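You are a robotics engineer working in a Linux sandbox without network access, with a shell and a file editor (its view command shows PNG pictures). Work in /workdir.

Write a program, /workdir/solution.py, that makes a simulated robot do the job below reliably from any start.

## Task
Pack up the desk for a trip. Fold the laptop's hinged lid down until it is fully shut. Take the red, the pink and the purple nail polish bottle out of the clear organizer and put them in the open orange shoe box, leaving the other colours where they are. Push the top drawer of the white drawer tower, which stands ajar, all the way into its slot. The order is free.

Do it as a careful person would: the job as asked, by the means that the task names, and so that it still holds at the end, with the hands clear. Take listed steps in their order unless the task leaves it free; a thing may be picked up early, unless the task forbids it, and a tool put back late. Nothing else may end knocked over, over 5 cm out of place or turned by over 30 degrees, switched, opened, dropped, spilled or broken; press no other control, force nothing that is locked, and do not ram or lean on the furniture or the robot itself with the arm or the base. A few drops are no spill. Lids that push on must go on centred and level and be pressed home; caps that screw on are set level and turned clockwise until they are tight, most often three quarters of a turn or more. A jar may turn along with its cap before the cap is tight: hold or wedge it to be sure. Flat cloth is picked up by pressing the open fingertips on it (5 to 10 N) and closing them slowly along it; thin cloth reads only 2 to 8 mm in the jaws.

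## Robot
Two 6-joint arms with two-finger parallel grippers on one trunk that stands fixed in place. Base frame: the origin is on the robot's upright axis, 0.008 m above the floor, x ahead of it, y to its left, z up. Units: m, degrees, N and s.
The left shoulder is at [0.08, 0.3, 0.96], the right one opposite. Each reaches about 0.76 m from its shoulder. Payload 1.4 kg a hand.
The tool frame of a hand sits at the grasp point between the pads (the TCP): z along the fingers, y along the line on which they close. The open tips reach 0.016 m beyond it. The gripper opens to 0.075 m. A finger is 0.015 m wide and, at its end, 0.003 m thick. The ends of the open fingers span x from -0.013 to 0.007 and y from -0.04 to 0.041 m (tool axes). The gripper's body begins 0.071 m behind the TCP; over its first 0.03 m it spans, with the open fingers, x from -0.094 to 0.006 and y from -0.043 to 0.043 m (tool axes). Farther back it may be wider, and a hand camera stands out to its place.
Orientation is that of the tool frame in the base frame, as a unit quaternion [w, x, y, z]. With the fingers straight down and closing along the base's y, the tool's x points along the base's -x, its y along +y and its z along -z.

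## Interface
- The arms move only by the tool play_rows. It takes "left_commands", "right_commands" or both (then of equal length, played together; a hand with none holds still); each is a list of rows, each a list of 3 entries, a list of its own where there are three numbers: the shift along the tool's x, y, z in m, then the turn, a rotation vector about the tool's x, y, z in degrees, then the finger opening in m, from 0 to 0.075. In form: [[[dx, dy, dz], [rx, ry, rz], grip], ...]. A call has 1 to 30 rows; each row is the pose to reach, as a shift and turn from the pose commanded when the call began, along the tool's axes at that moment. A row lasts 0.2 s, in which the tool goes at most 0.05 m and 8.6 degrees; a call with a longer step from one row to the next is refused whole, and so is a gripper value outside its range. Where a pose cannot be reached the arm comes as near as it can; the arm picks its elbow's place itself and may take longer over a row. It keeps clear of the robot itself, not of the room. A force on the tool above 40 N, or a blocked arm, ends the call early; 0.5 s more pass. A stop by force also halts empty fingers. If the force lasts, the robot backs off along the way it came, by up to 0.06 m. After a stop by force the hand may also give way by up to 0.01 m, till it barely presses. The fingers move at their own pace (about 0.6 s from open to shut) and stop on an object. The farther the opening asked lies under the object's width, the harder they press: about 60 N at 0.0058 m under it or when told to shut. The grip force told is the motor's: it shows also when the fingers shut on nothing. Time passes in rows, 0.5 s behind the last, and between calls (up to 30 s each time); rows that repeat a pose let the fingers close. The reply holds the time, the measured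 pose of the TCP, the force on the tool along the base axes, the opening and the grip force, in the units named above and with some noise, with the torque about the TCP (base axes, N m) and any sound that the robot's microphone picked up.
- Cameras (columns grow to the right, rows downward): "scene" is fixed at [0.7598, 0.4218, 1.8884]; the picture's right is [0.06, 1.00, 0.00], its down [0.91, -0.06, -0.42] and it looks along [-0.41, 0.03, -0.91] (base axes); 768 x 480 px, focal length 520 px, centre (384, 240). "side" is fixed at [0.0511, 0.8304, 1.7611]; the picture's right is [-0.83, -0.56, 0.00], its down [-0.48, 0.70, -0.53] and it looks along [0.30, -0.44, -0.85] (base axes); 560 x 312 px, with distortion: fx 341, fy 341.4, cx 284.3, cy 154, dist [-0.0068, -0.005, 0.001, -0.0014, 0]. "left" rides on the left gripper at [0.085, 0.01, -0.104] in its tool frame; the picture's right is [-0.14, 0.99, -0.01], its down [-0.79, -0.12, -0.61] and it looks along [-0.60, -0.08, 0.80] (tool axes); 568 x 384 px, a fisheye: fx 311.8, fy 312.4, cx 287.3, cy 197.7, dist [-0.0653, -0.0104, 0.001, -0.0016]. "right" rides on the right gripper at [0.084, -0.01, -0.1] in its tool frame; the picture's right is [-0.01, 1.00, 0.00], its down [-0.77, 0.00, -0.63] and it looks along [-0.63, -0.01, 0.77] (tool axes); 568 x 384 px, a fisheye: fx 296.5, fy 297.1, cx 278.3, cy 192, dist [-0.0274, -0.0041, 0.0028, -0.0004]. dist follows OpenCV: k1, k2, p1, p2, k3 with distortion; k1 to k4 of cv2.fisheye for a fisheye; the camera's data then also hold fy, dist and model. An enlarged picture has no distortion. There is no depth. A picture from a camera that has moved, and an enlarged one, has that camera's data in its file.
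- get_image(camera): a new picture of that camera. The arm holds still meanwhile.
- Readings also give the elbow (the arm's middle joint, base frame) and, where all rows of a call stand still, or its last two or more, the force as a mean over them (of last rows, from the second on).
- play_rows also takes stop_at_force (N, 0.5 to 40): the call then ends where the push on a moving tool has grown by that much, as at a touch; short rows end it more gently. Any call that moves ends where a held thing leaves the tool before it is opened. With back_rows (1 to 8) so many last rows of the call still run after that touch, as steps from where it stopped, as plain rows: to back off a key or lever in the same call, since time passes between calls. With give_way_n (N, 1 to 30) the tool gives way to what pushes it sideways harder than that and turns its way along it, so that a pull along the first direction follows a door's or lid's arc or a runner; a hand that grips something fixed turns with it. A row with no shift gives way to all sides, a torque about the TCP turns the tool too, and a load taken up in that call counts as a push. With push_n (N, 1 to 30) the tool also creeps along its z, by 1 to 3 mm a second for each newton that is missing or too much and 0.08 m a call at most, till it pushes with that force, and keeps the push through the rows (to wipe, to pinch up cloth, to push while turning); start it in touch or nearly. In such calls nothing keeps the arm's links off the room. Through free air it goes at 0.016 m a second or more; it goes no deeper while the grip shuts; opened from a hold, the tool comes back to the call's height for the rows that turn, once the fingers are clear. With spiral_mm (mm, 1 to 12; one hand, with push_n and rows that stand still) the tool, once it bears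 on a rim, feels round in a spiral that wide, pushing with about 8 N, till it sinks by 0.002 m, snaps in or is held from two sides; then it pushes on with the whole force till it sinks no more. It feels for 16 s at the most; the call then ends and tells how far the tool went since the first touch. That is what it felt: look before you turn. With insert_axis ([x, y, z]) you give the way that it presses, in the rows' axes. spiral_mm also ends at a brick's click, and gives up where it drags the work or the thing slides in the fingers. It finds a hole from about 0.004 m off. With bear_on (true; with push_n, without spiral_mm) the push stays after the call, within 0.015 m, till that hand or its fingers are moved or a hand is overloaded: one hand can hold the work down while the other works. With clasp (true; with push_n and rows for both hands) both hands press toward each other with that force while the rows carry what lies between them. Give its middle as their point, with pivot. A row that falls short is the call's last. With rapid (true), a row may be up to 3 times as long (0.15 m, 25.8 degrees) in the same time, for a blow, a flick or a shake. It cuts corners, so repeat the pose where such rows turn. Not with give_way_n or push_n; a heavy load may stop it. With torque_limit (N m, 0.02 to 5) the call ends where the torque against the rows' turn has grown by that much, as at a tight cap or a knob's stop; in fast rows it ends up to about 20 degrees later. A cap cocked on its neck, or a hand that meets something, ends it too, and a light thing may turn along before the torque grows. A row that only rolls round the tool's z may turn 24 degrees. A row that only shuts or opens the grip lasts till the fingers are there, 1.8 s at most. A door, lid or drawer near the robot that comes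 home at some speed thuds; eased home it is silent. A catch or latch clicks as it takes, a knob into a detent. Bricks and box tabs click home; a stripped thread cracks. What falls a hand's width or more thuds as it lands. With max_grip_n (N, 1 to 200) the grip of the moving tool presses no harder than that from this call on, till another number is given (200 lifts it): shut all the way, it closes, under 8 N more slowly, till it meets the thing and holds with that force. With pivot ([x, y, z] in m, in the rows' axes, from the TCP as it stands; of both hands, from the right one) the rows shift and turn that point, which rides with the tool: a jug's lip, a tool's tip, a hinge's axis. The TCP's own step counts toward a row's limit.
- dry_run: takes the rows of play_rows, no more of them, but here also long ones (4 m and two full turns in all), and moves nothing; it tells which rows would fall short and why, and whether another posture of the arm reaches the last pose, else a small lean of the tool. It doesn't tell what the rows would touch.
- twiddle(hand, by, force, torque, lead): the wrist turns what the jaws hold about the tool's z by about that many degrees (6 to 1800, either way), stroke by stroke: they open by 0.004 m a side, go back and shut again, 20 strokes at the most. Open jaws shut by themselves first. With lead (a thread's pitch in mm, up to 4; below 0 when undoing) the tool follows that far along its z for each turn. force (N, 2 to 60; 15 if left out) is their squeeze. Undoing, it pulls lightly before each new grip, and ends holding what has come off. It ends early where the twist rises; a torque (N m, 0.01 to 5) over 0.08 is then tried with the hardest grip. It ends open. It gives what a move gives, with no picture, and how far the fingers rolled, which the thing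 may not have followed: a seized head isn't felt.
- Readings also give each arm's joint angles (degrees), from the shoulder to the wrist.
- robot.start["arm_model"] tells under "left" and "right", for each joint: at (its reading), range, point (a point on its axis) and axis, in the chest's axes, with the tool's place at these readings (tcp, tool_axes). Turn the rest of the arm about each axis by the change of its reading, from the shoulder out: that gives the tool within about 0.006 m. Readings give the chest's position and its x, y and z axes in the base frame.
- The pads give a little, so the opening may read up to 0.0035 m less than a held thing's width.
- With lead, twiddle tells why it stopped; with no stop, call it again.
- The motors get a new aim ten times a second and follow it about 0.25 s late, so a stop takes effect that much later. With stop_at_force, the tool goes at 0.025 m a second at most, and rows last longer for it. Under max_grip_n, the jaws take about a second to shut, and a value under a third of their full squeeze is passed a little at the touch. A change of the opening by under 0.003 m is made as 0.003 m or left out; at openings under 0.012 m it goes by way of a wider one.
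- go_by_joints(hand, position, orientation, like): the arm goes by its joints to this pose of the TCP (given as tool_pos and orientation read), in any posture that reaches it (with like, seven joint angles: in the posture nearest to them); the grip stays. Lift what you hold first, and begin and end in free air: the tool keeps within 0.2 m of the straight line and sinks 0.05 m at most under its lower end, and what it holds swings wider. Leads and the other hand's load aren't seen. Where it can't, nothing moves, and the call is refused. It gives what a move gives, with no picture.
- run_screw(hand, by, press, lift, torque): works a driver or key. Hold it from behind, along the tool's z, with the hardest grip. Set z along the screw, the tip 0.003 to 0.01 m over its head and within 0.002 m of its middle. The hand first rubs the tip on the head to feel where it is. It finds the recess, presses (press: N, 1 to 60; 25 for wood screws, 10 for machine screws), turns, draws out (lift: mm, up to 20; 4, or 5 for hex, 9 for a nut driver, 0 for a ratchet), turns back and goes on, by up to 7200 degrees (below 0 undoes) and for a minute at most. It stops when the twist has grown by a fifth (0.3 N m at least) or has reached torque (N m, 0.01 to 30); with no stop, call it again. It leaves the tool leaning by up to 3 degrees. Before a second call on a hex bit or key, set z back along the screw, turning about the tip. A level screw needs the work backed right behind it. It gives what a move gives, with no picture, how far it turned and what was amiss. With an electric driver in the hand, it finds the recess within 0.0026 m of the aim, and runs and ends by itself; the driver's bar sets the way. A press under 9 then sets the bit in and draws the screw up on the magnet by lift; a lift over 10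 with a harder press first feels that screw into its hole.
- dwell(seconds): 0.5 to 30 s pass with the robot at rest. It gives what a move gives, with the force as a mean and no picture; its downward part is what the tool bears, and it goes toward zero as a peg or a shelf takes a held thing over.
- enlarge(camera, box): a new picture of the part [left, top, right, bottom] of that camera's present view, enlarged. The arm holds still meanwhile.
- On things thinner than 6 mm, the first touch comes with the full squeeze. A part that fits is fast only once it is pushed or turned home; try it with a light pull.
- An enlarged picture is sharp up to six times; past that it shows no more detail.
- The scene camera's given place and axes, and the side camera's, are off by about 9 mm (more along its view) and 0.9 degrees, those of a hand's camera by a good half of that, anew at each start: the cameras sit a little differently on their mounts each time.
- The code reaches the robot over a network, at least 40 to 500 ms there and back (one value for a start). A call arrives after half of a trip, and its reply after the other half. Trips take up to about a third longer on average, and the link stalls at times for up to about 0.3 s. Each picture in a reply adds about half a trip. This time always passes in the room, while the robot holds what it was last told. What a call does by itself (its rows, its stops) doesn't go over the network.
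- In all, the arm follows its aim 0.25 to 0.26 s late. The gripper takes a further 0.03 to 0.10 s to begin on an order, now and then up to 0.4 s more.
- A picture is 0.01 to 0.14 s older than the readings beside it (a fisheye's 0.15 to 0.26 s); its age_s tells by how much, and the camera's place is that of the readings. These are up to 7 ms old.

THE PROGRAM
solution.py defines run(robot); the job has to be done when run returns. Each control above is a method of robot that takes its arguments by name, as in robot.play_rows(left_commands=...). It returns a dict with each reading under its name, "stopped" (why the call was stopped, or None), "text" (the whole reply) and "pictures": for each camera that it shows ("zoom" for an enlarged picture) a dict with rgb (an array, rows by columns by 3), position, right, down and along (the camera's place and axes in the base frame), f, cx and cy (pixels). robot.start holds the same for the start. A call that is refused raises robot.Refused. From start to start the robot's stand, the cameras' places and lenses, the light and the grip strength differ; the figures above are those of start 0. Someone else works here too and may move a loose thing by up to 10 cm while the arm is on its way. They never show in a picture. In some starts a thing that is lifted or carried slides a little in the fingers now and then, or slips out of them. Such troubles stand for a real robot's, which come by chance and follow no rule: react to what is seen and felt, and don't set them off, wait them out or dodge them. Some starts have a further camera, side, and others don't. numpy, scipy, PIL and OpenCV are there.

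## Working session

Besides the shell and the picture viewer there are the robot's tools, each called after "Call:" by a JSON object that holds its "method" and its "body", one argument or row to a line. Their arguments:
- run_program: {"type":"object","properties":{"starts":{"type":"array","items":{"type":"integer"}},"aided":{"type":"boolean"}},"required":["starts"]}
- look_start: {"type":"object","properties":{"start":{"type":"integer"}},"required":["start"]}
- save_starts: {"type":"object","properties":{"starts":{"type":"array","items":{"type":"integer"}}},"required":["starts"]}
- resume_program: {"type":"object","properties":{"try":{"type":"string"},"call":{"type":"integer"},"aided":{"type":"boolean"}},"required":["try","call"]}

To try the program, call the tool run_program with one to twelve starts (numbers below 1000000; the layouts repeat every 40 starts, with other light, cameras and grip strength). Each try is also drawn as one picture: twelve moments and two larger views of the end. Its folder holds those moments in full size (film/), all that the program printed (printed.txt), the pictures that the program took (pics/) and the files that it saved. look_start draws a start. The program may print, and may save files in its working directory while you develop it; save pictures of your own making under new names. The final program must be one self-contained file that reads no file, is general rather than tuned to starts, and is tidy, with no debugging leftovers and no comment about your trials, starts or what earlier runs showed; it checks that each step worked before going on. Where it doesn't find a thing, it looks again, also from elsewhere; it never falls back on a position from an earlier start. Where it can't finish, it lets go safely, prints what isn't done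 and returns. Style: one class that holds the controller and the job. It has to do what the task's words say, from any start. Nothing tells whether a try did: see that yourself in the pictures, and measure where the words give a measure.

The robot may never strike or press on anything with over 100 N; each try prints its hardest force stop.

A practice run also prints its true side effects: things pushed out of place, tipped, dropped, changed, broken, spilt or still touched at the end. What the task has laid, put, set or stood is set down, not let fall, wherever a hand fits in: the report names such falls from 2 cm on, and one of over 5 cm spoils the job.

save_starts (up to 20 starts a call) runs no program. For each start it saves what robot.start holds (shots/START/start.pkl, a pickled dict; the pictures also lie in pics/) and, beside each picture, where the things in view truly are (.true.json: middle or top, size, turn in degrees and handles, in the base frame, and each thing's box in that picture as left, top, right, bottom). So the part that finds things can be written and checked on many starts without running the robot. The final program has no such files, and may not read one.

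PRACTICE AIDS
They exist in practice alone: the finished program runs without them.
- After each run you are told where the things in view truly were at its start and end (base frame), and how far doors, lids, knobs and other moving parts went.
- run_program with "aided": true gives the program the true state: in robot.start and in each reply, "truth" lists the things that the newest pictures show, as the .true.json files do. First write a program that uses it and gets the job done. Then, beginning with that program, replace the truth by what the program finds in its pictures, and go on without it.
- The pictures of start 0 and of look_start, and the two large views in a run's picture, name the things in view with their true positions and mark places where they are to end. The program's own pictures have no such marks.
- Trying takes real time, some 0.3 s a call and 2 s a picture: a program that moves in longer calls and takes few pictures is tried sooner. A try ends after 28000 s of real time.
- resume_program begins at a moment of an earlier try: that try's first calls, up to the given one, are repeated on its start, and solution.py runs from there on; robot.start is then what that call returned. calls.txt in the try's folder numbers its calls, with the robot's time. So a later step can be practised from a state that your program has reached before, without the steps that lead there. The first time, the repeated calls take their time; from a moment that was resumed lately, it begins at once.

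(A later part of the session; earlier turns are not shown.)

View /workdir/dev/sheet0.png

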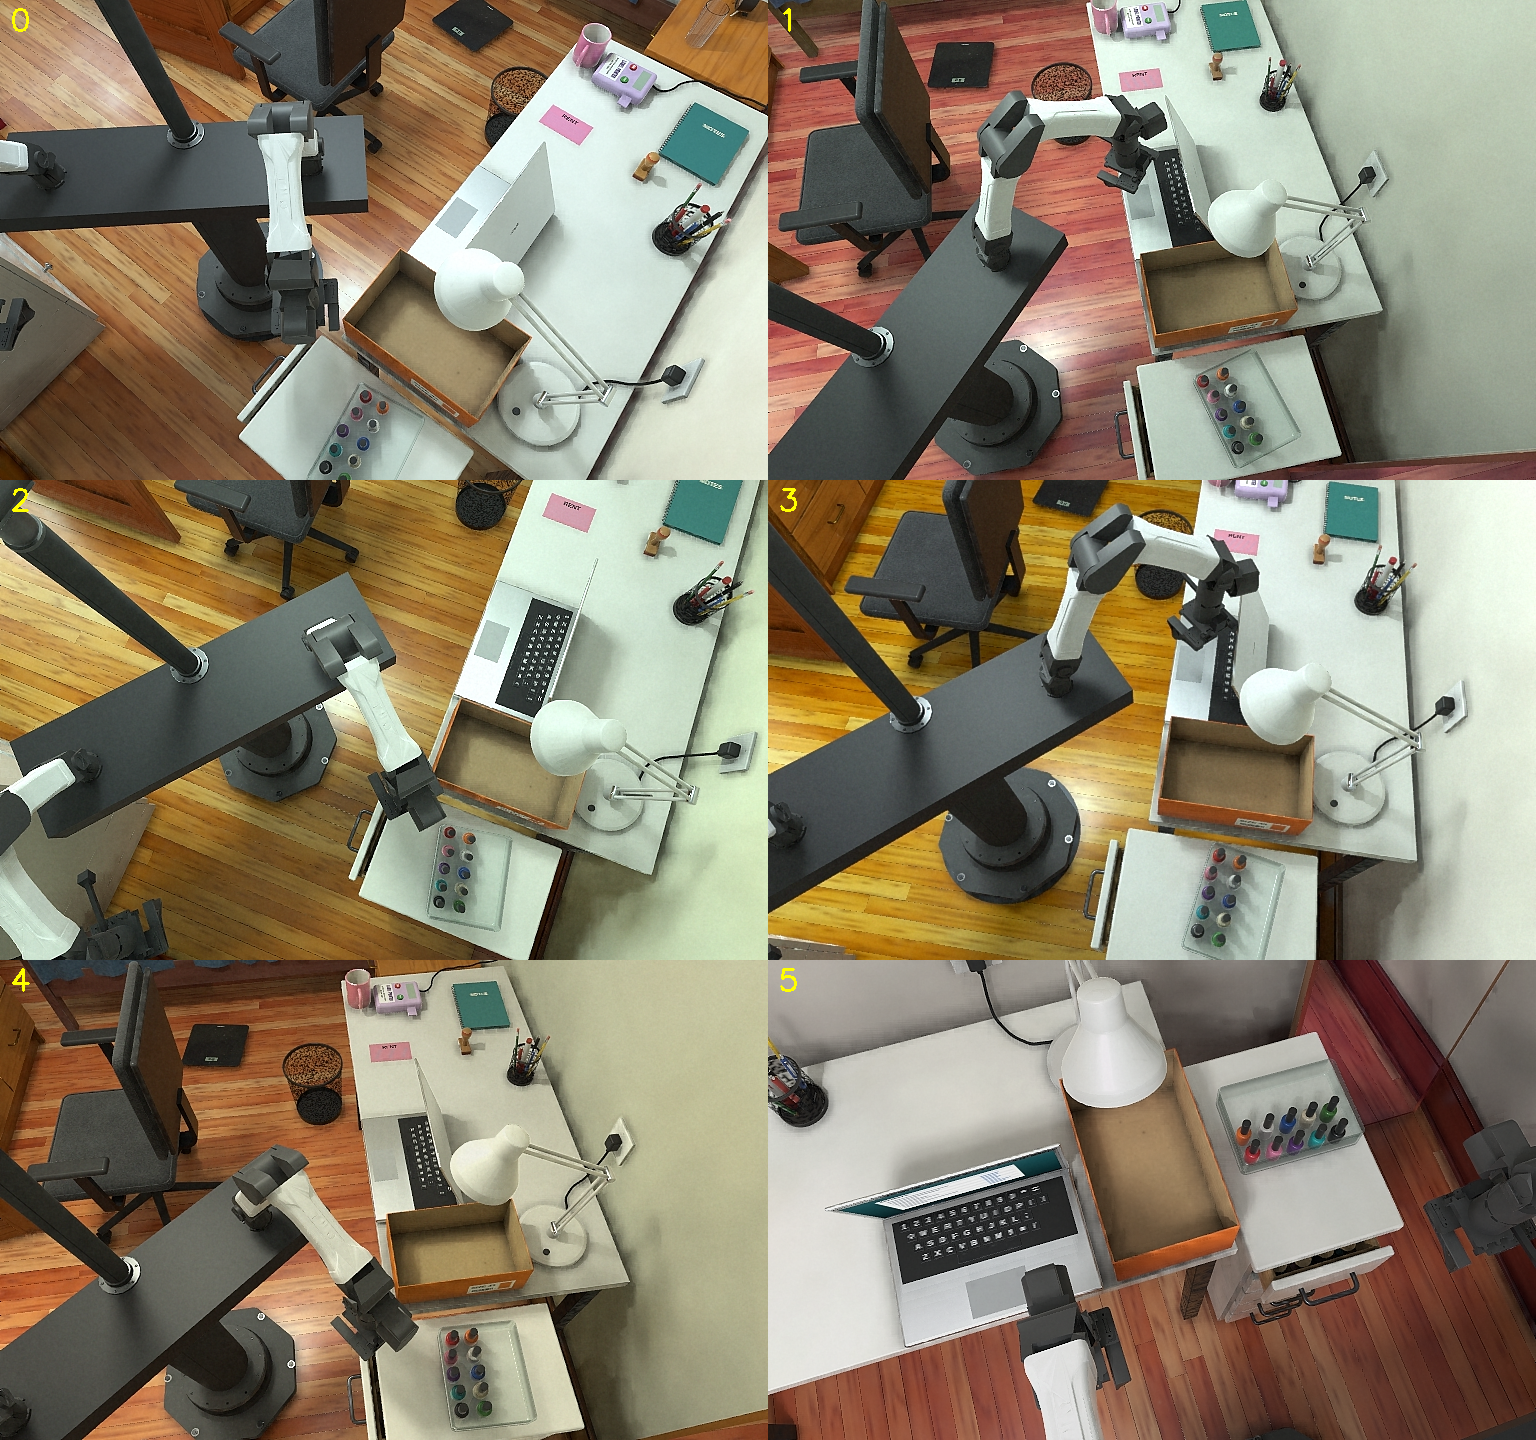

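View /workdir/dev/sheet6.png

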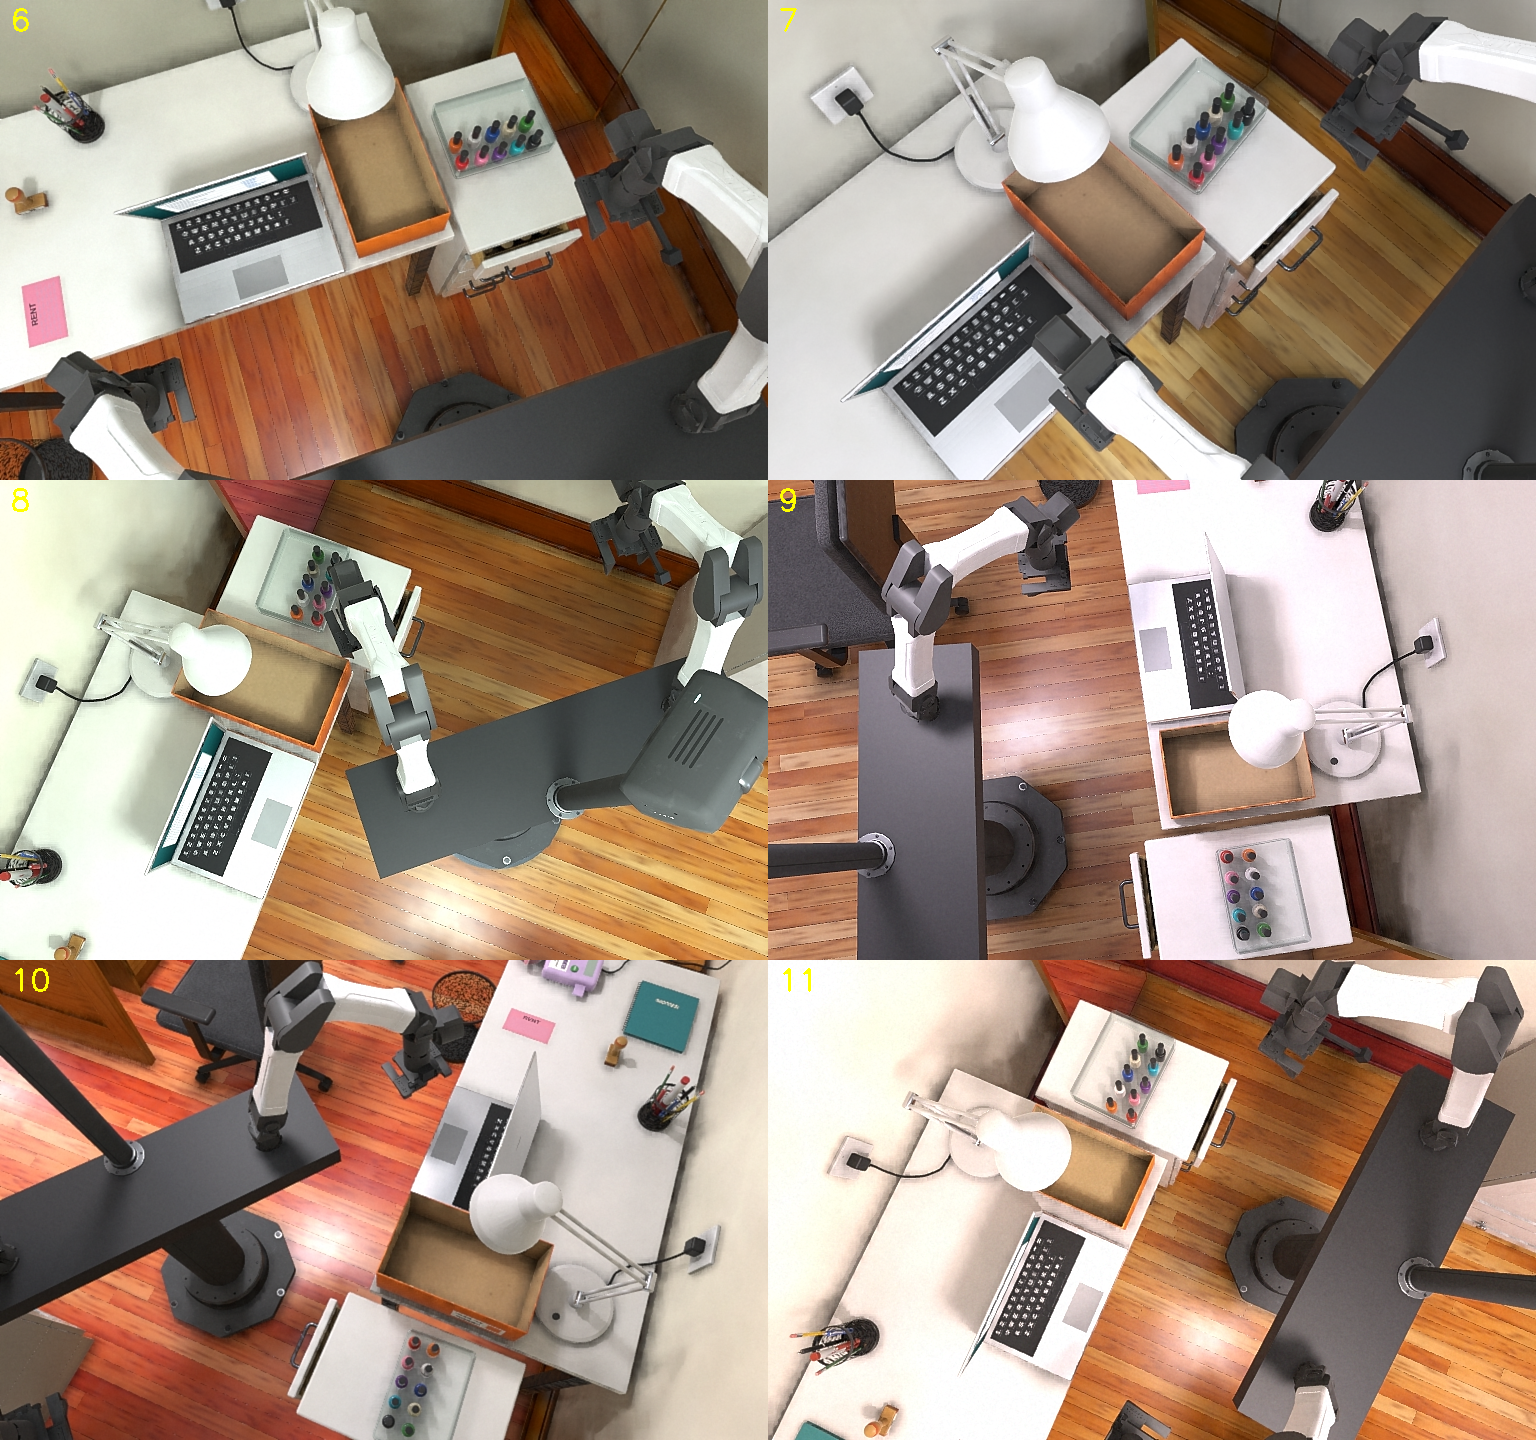

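View /workdir/dev/sheet18.png

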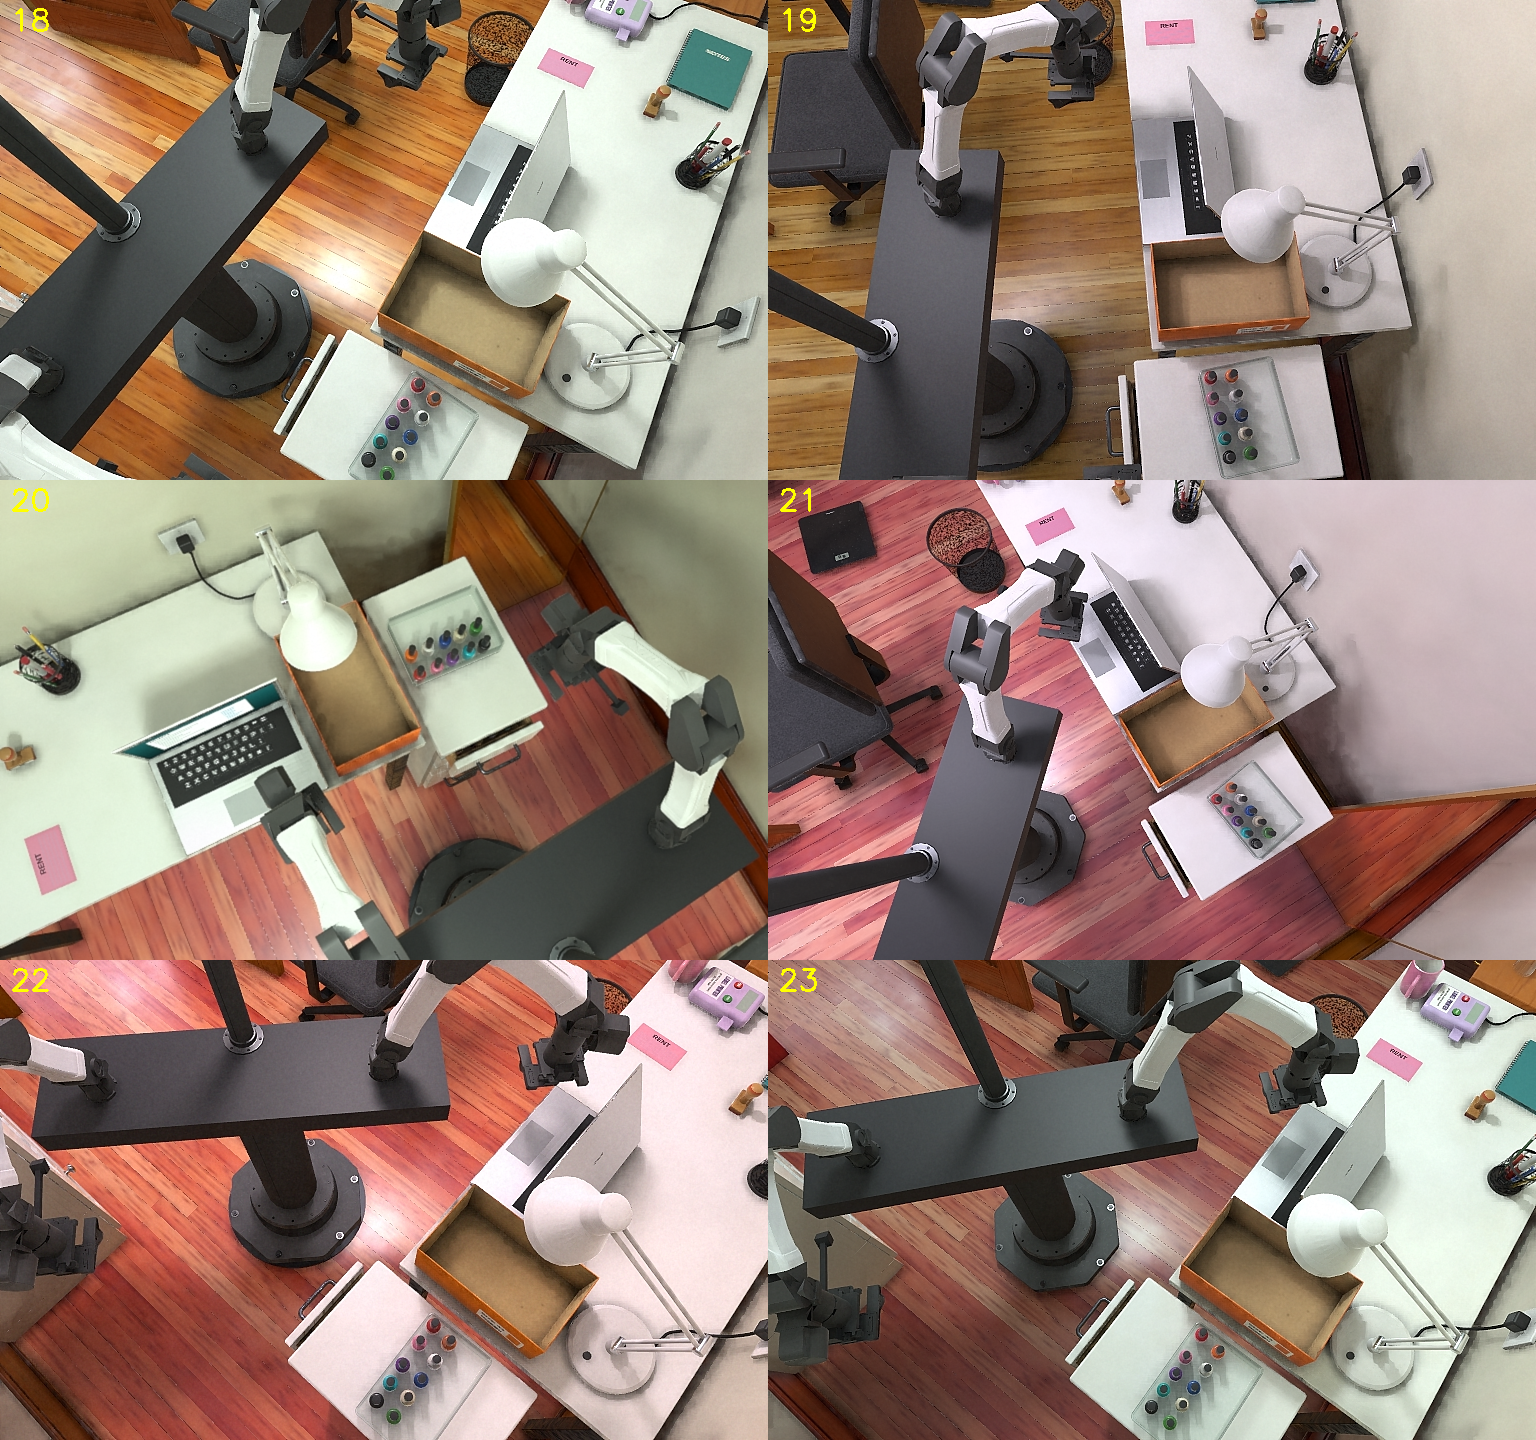

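```bash
cd /workdir && cat > dev/layout.py <<'EOF'
import pickle,numpy as np,json
np.set_printoptions(precision=3,suppress=True,linewidth=220)
for i in range(40):
    s=pickle.load(open(f'shots/{i}/start.pkl','rb'))
    t=json.load(open(f'shots/{i}/pics/000_scene.true.json'))['things']
    d=[x for x in t if 'drawer' in x['name']][0]
    lid=[x for x in t if x['name']=='laptop lid'][0]
    box=[x for x in t if x['name']=='shoe box'][0]
    o=np.array(d['handles'][0])
    v=np.array(lid['pivot'])-o
    a=np.arctan2(-d['axis'][1],-d['axis'][0])
    a2=np.arctan2(v[1],v[0])-np.arctan2(0.555,0.334)
    R=np.array([[np.cos(a2),np.sin(a2),0],[-np.sin(a2),np.cos(a2),0],[0,0,1]])
    L=lambda p:R@(np.array(p)-o)
    org=[x for x in t if 'organ' in x['name']]
    b=[L(x['centre'])[:2] for x in t if 'nail' in x['name']]
    print(i,'yaw %.1f %.1f'%(np.degrees(a),np.degrees(a2)),'lid',L(lid['pivot']),lid['now'],'box',L(box['centre']),'Lsh',L([.06,.3,.96]),'Rsh',L([.06,-.3,.96])[:2],'b',b[0],b[1],b[2])
    if i in (1,5):
        for x in t:
            if x['name'] in ('laptop','rent card','laptop lid') or 'drawer' in x['name']: print('    ',x,L(x['centre']))
EOF
python3 dev/layout.py
```

```text
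0 yaw 49.5 49.5 lid [0.334 0.555 0.123] 65.3 box [0.282 0.264 0.166] Lsh [-0.185  0.418  0.313] Rsh [-0.641  0.028] b [0.237 0.084] [0.243 0.046] [0.241 0.003]
1 yaw 40.5 40.4 lid [0.334 0.555 0.124] 67.7 box [0.281 0.265 0.165] Lsh [-0.21   0.424  0.305] Rsh [-0.598 -0.034] b [0.212 0.069] [0.229 0.033] [ 0.236 -0.009]
     {'name': 'laptop lid', 'centre': [0.359, 0.726, 0.881], 'handles': [[0.326, 0.699, 0.984]], 'moves': 'turns', 'axis': [-0.65, 0.76, 0.0], 'pivot': [0.389, 0.752, 0.779], 'now': 67.7, 'shut_open': [0.0, 125.0], 'box': [397, 95, 446, 237]} [0.294 0.554 0.226]
     {'name': 'top drawer tower drawer', 'centre': [0.625, 0.225, 0.64], 'handles': [[0.494, 0.113, 0.655]], 'moves': 'slides', 'axis': [-0.76, -0.65, 0.0], 'now': 0.05, 'shut_open': [0.0, 0.274], 'box': [346, 380, 387, 480]} [ 0.172  0.    -0.015]
     {'name': 'laptop', 'centre': [0.305, 0.681, 0.769], 'size': [0.33, 0.225, 0.016], 'yaw': -50.0, 'tilt': 0, 'foot_top_z': [0.761, 0.777], 'handles': [[0.412, 0.555, 0.77], [0.199, 0.807, 0.77]], 'box': [350, 144, 448, 262]} [0.224 0.555 0.114]
     {'name': 'rent card', 'centre': [0.037, 1.011, 0.762], 'size': [0.127, 0.076, 0.002], 'yaw': 38.0, 'tilt': 0, 'foot_top_z': [0.761, 0.763], 'box': [351, 68, 395, 92]} [0.233 0.98  0.107]
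2 yaw 39.7 39.9 lid [0.333 0.554 0.123] 77.5 box [0.281 0.264 0.163] Lsh [-0.212  0.372  0.302] Rsh [-0.597 -0.088] b [0.215 0.074] [0.226 0.035] [ 0.23  -0.004]
3 yaw 47.8 48.1 lid [0.333 0.554 0.123] 65.4 box [0.281 0.264 0.162] Lsh [-0.131  0.402  0.312] Rsh [-0.578  0.002] b [0.268 0.097] [0.255 0.059] [0.253 0.02 ]
4 yaw 51.9 52.0 lid [0.333 0.554 0.124] 68.9 box [0.282 0.265 0.161] Lsh [-0.164  0.395  0.3  ] Rsh [-0.637  0.025] b [0.241 0.074] [0.228 0.035] [ 0.226 -0.001]
5 yaw -1.7 -1.8 lid [0.333 0.554 0.124] 74.8 box [0.282 0.264 0.167] Lsh [-0.387  0.439  0.301] Rsh [-0.368 -0.161] b [0.263 0.077] [0.258 0.038] [ 0.257 -0.001]
     {'name': 'laptop lid', 'centre': [0.758, 0.393, 0.889], 'handles': [[0.728, 0.394, 0.996]], 'moves': 'turns', 'axis': [0.03, 1.0, 0.0], 'pivot': [0.784, 0.392, 0.783], 'now': 74.8, 'shut_open': [0.0, 125.0], 'box': [57, 183, 301, 260]} [0.307 0.554 0.23 ]
     {'name': 'top drawer tower drawer', 'centre': [0.606, -0.157, 0.644], 'handles': [[0.433, -0.151, 0.659]], 'moves': 'slides', 'axis': [-1.0, 0.03, 0.0], 'now': 0.05, 'shut_open': [0.0, 0.274], 'box': [490, 277, 626, 346]} [ 0.173 -0.    -0.015]
     {'name': 'laptop', 'centre': [0.675, 0.396, 0.773], 'size': [0.33, 0.225, 0.016], 'yaw': -92.0, 'tilt': 0, 'foot_top_z': [0.765, 0.781], 'handles': [[0.669, 0.231, 0.774], [0.681, 0.561, 0.774]], 'box': [115, 208, 335, 388]} [0.224 0.554 0.114]
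6 yaw 1.1 1.1 lid [0.334 0.555 0.123] 74.7 box [0.282 0.265 0.162] Lsh [-0.324  0.507  0.296] Rsh [-0.336 -0.093] b [0.254 0.087] [0.249 0.044] [0.245 0.005]
7 yaw -1.1 -1.3 lid [0.334 0.555 0.123] 74.9 box [0.281 0.264 0.16 ] Lsh [-0.325  0.462  0.299] Rsh [-0.312 -0.138] b [0.232 0.083] [0.242 0.042] [0.252 0.002]
8 yaw 51.1 50.9 lid [0.334 0.555 0.123] 83.2 box [0.281 0.265 0.168] Lsh [-0.132  0.386  0.309] Rsh [-0.598  0.008] b [0.234 0.073] [0.244 0.034] [ 0.241 -0.003]
9 yaw 4.0 4.0 lid [0.333 0.554 0.124] 74.7 box [0.281 0.264 0.161] Lsh [-0.349  0.479  0.303] Rsh [-0.391 -0.12 ] b [0.24  0.078] [0.244 0.033] [ 0.24  -0.005]
10 yaw 38.9 39.2 lid [0.333 0.554 0.123] 71.3 box [0.282 0.264 0.164] Lsh [-0.229  0.371  0.295] Rsh [-0.608 -0.094] b [0.245 0.082] [0.246 0.039] [0.248 0.   ]
11 yaw 5.8 5.8 lid [0.334 0.554 0.123] 79.0 box [0.281 0.264 0.159] Lsh [-0.353  0.483  0.301] Rsh [-0.414 -0.114] b [0.232 0.097] [0.245 0.053] [0.233 0.015]
12 yaw -4.6 -4.3 lid [0.334 0.554 0.123] 74.7 box [0.281 0.265 0.159] Lsh [-0.354  0.457  0.308] Rsh [-0.309 -0.141] b [0.221 0.09 ] [0.222 0.052] [ 0.229 -0.001]
13 yaw -2.3 -2.2 lid [0.334 0.554 0.123] 77.8 box [0.281 0.264 0.163] Lsh [-0.331  0.491  0.298] Rsh [-0.308 -0.108] b [0.267 0.09 ] [0.259 0.051] [0.265 0.01 ]
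14 yaw 46.2 46.2 lid [0.334 0.555 0.123] 82.7 box [0.281 0.264 0.161] Lsh [-0.179  0.424  0.315] Rsh [-0.612  0.008] b [0.245 0.097] [0.251 0.049] [0.243 0.006]
15 yaw 48.7 49.1 lid [0.333 0.554 0.124] 84.3 box [0.282 0.264 0.163] Lsh [-0.197  0.352  0.299] Rsh [-0.65  -0.041] b [0.236 0.091] [0.241 0.047] [0.246 0.005]
16 yaw 39.3 39.5 lid [0.334 0.554 0.123] 66.7 box [0.281 0.264 0.166] Lsh [-0.155  0.438  0.311] Rsh [-0.537 -0.026] b [0.242 0.087] [0.249 0.045] [0.25  0.008]
17 yaw 41.3 41.4 lid [0.334 0.555 0.123] 66.4 box [0.282 0.265 0.164] Lsh [-0.212  0.443  0.301] Rsh [-0.609 -0.008] b [0.235 0.094] [0.242 0.053] [0.232 0.013]
18 yaw 5.7 5.7 lid [0.334 0.555 0.123] 68.1 box [0.282 0.264 0.164] Lsh [-0.298  0.378  0.31 ] Rsh [-0.357 -0.219] b [0.252 0.097] [0.244 0.052] [0.239 0.012]
19 yaw 5.1 5.3 lid [0.333 0.554 0.123] 65.0 box [0.281 0.264 0.163] Lsh [-0.307  0.492  0.315] Rsh [-0.362 -0.105] b [0.228 0.08 ] [0.226 0.037] [ 0.238 -0.004]
20 yaw -5.1 -5.2 lid [0.334 0.555 0.123] 83.1 box [0.282 0.265 0.163] Lsh [-0.327  0.424  0.312] Rsh [-0.272 -0.174] b [0.253 0.101] [0.253 0.058] [0.255 0.017]
21 yaw 44.6 44.7 lid [0.333 0.554 0.123] 68.2 box [0.282 0.264 0.166] Lsh [-0.168  0.436  0.302] Rsh [-0.59   0.009] b [0.233 0.063] [0.244 0.026] [ 0.249 -0.01 ]
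22 yaw 43.8 44.1 lid [0.334 0.555 0.124] 65.0 box [0.281 0.265 0.16 ] Lsh [-0.178  0.441  0.315] Rsh [-0.596  0.01 ] b [0.246 0.099] [0.245 0.056] [0.248 0.003]
23 yaw 41.3 41.4 lid [0.334 0.555 0.123] 65.0 box [0.282 0.265 0.163] Lsh [-0.181  0.407  0.299] Rsh [-0.578 -0.043] b [0.238 0.098] [0.237 0.042] [0.24  0.003]
24 yaw 2.3 2.6 lid [0.333 0.554 0.124] 65.9 box [0.281 0.264 0.167] Lsh [-0.294  0.275  0.306] Rsh [-0.321 -0.324] b [0.234 0.089] [0.236 0.044] [0.245 0.001]
25 yaw -5.8 -5.6 lid [0.334 0.554 0.123] 65.8 box [0.282 0.264 0.163] Lsh [-0.373  0.294  0.308] Rsh [-0.315 -0.303] b [0.262 0.101] [0.257 0.057] [0.247 0.021]
26 yaw 42.2 42.5 lid [0.334 0.554 0.123] 64.7 box [0.282 0.264 0.159] Lsh [-0.214  0.398  0.308] Rsh [-0.619 -0.045] b [0.217 0.083] [0.23  0.038] [ 0.234 -0.   ]
27 yaw 49.5 49.2 lid [0.334 0.555 0.124] 83.4 box [0.281 0.265 0.164] Lsh [-0.165  0.382  0.313] Rsh [-0.619 -0.01 ] b [0.228 0.09 ] [0.231 0.046] [0.236 0.004]
28 yaw 43.8 43.6 lid [0.334 0.555 0.123] 83.7 box [0.281 0.265 0.164] Lsh [-0.152  0.416  0.298] Rsh [-0.566 -0.019] b [0.247 0.094] [0.249 0.054] [0.254 0.017]
29 yaw 3.4 3.8 lid [0.334 0.555 0.123] 74.7 box [0.281 0.265 0.159] Lsh [-0.326  0.512  0.313] Rsh [-0.367 -0.087] b [0.236 0.086] [0.24  0.043] [0.244 0.006]
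30 yaw 47.8 48.1 lid [0.333 0.554 0.123] 70.6 box [0.281 0.264 0.159] Lsh [-0.155  0.399  0.303] Rsh [-0.602 -0.001] b [0.24  0.085] [0.242 0.043] [0.245 0.007]
31 yaw -6.9 -6.7 lid [0.333 0.554 0.123] 74.8 box [0.281 0.264 0.161] Lsh [-0.4    0.432  0.312] Rsh [-0.33  -0.164] b [0.245 0.068] [0.247 0.024] [ 0.248 -0.014]
32 yaw 47.4 47.5 lid [0.334 0.555 0.123] 74.8 box [0.282 0.264 0.161] Lsh [-0.197  0.416  0.297] Rsh [-0.639  0.01 ] b [0.239 0.086] [0.237 0.044] [0.233 0.006]
33 yaw 42.6 42.7 lid [0.334 0.555 0.124] 67.3 box [0.282 0.265 0.16 ] Lsh [-0.229  0.373  0.309] Rsh [-0.636 -0.068] b [0.258 0.097] [0.257 0.056] [0.243 0.007]
34 yaw 43.8 44.1 lid [0.334 0.555 0.123] 81.9 box [0.281 0.265 0.167] Lsh [-0.183  0.36   0.307] Rsh [-0.601 -0.071] b [0.252 0.089] [0.25  0.046] [0.252 0.008]
35 yaw 40.5 41.0 lid [0.333 0.554 0.123] 74.9 box [0.281 0.264 0.159] Lsh [-0.242  0.447  0.297] Rsh [-0.636 -0.006] b [0.229 0.087] [0.229 0.044] [ 0.235 -0.003]
36 yaw 46.2 46.4 lid [0.334 0.555 0.124] 74.7 box [0.281 0.264 0.167] Lsh [-0.2    0.413  0.312] Rsh [-0.634 -0.   ] b [0.251 0.098] [0.252 0.057] [0.249 0.019]
37 yaw 42.2 42.1 lid [0.334 0.554 0.123] 84.1 box [0.281 0.265 0.164] Lsh [-0.237  0.38   0.304] Rsh [-0.64  -0.065] b [0.24 0.09] [0.247 0.051] [0.249 0.007]
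38 yaw 43.8 43.9 lid [0.334 0.555 0.123] 81.7 box [0.281 0.265 0.163] Lsh [-0.202  0.367  0.299] Rsh [-0.618 -0.065] b [0.27  0.094] [0.253 0.055] [0.256 0.013]
39 yaw 39.7 40.1 lid [0.333 0.554 0.123] 71.9 box [0.281 0.264 0.167] Lsh [-0.241  0.461  0.312] Rsh [-0.628  0.002] b [0.226 0.075] [0.229 0.032] [ 0.228 -0.004]
```

```bash
cd /workdir && cat > dev/common.py <<'EOF'
import pickle,numpy as np,json,cv2
from scipy.spatial.transform import Rotation as Rot
np.set_printoptions(precision=4,suppress=True,linewidth=200)
def load(i):
    s=pickle.load(open(f'/workdir/shots/{i}/start.pkl','rb'))
    t=json.load(open(f'/workdir/shots/{i}/pics/000_scene.true.json'))['things']
    return s,t
def deskframe(t):
    """4x4 desk->base; origin drawer handle at 0.05 open"""
    d=[x for x in t if 'drawer' in x['name'] and 'handles' in x][0]
    lid=[x for x in t if x['name']=='laptop lid'][0]
    o=np.array(d['handles'][0])+np.array(d['axis'])*(0.05-d['now'])
    v=np.array(lid['pivot'])-o
    a=np.arctan2(v[1],v[0])-np.arctan2(0.5545,0.3335)
    T=np.eye(4);T[:3,:3]=Rot.from_euler('z',a).as_matrix();T[:3,3]=o
    return T
def camT(p):
    T=np.eye(4);R=np.c_[p['right'],p['down'],p['along']];u,_,vt=np.linalg.svd(R);T[:3,:3]=u@vt;T[:3,3]=p['position'];return T
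def ap(T,P): return np.asarray(P,float)@T[:3,:3].T+T[:3,3]
def proj_c(p,Q):
    Q=np.asarray(Q,float)
    fx=p['f'];fy=p.get('fy',fx);m=p.get('model')
    if m=='fisheye':
        r=np.hypot(Q[...,0],Q[...,1])+1e-12;th=np.arctan2(r,Q[...,2]);k=p['dist']
        d=th*(1+k[0]*th**2+k[1]*th**4+k[2]*th**6+k[3]*th**8)
        x=Q[...,0]/r*d;y=Q[...,1]/r*d
    else:
        x=Q[...,0]/Q[...,2];y=Q[...,1]/Q[...,2]
        if p.get('dist') is not None:
            k1,k2,p1,p2,k3=p['dist'];r2=x*x+y*y;s=1+k1*r2+k2*r2**2+k3*r2**3
            x,y=x*s+2*p1*x*y+p2*(r2+2*x*x),y*s+p1*(r2+2*y*y)+2*p2*x*y
    return np.stack([fx*x+p['cx'],fy*y+p['cy']],-1)
def proj(p,P,T=None):
    T=camT(p) if T is None else T
    return proj_c(p,ap(np.linalg.inv(T),P))
def ortho(p,D,z,u0,u1,v0,v1,res,T=None):
    # rows: u descending, cols: v descending
    U,V=np.meshgrid(np.arange(u1,u0,-res),np.arange(v1,v0,-res),indexing='ij')
    q=proj(p,ap(D,np.stack([U,V,U*0+z],-1)),T).astype(np.float32)
    return cv2.remap(p['rgb'],q[...,0],q[...,1],cv2.INTER_LINEAR)
EOF
cat > dev/o1.py <<'EOF'
from common import *
ims=[]
for i in range(40):
    s,t=load(i);D=deskframe(t)
    ims.append(ortho(s['pictures']['scene'],D,0.095,-0.15,0.9,-0.35,1.05,0.004))
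    print(i,[(k,p['rgb'].shape[:2],p.get('model'),p['f']) for k,p in s['pictures'].items() if k!='scene'], s['pictures']['scene'].get('model'),s['pictures']['side']['position'],s['right_tool_pos']) if i<12 else 0
cv2.imwrite('o1.png',np.vstack([np.hstack(ims[k:k+5]) for k in range(0,20,5)])[:,:,::-1])
EOF
cd dev && python3 o1.py
```

```text
0 [('right', (384, 568), 'fisheye', 296.5), ('left', (384, 568), 'fisheye', 311.8), ('side', (312, 560), 'radial', 341.0)] None [0.0511 0.8304 1.7611] [0.3965, -0.3007, 0.8842]
1 [('right', (384, 568), 'fisheye', 285.5), ('left', (384, 568), 'fisheye', 278.5), ('side', (312, 560), 'radial', 340.7)] None [ 0.5363 -0.5019  1.5947] [0.3983, -0.2999, 0.8843]
2 [('right', (384, 568), 'fisheye', 281.6), ('left', (384, 568), 'fisheye', 317.2), ('side', (312, 560), 'radial', 412.1)] None [-0.2404  0.7403  1.579 ] [0.3966, -0.3033, 0.8844]
3 [('right', (384, 568), 'fisheye', 284.6), ('left', (384, 568), 'fisheye', 287.3), ('side', (312, 560), 'radial', 332.9)] None [ 0.5727 -0.4103  1.6582] [0.3986, -0.3001, 0.884]
4 [('right', (384, 568), 'fisheye', 296.9), ('left', (384, 568), 'fisheye', 279.6), ('side', (312, 560), 'radial', 421.8)] None [-0.2682  0.5881  1.7361] [0.396, -0.3007, 0.8844]
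5 [('right', (384, 568), 'fisheye', 288.2), ('left', (384, 568), 'fisheye', 286.4), ('side', (312, 560), 'radial', 420.8)] None [-0.1     0.8417  2.2776] [0.396, -0.3026, 0.8842]
6 [('right', (384, 568), 'fisheye', 290.6), ('left', (384, 568), 'fisheye', 278.7), ('side', (312, 560), 'radial', 425.0)] None [0.4252 1.0803 1.7716] [0.397, -0.3015, 0.8846]
7 [('right', (384, 568), 'fisheye', 280.9), ('left', (384, 568), 'fisheye', 280.4), ('side', (312, 560), 'radial', 437.9)] None [0.2942 1.0138 1.7552] [0.3978, -0.3017, 0.8842]
8 [('right', (384, 568), 'fisheye', 299.6), ('left', (384, 568), 'fisheye', 302.9), ('side', (312, 560), 'radial', 405.4)] None [-0.1783  0.8034  1.6651] [0.3984, -0.3015, 0.8842]
9 [('right', (384, 568), 'fisheye', 300.2), ('left', (384, 568), 'fisheye', 308.0), ('side', (312, 560), 'radial', 425.0)] None [0.7983 0.8837 1.4367] [0.3982, -0.3004, 0.8841]
10 [('right', (384, 568), 'fisheye', 272.0), ('left', (384, 568), 'fisheye', 308.2), ('side', (312, 560), 'radial', 437.9)] None [-0.1325  0.9816  2.0767] [0.3976, -0.2983, 0.884]
11 [('right', (384, 568), 'fisheye', 290.0), ('left', (384, 568), 'fisheye', 295.8), ('side', (312, 560), 'radial', 429.3)] None [0.4325 0.7851 1.619 ] [0.3969, -0.2973, 0.884]
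```

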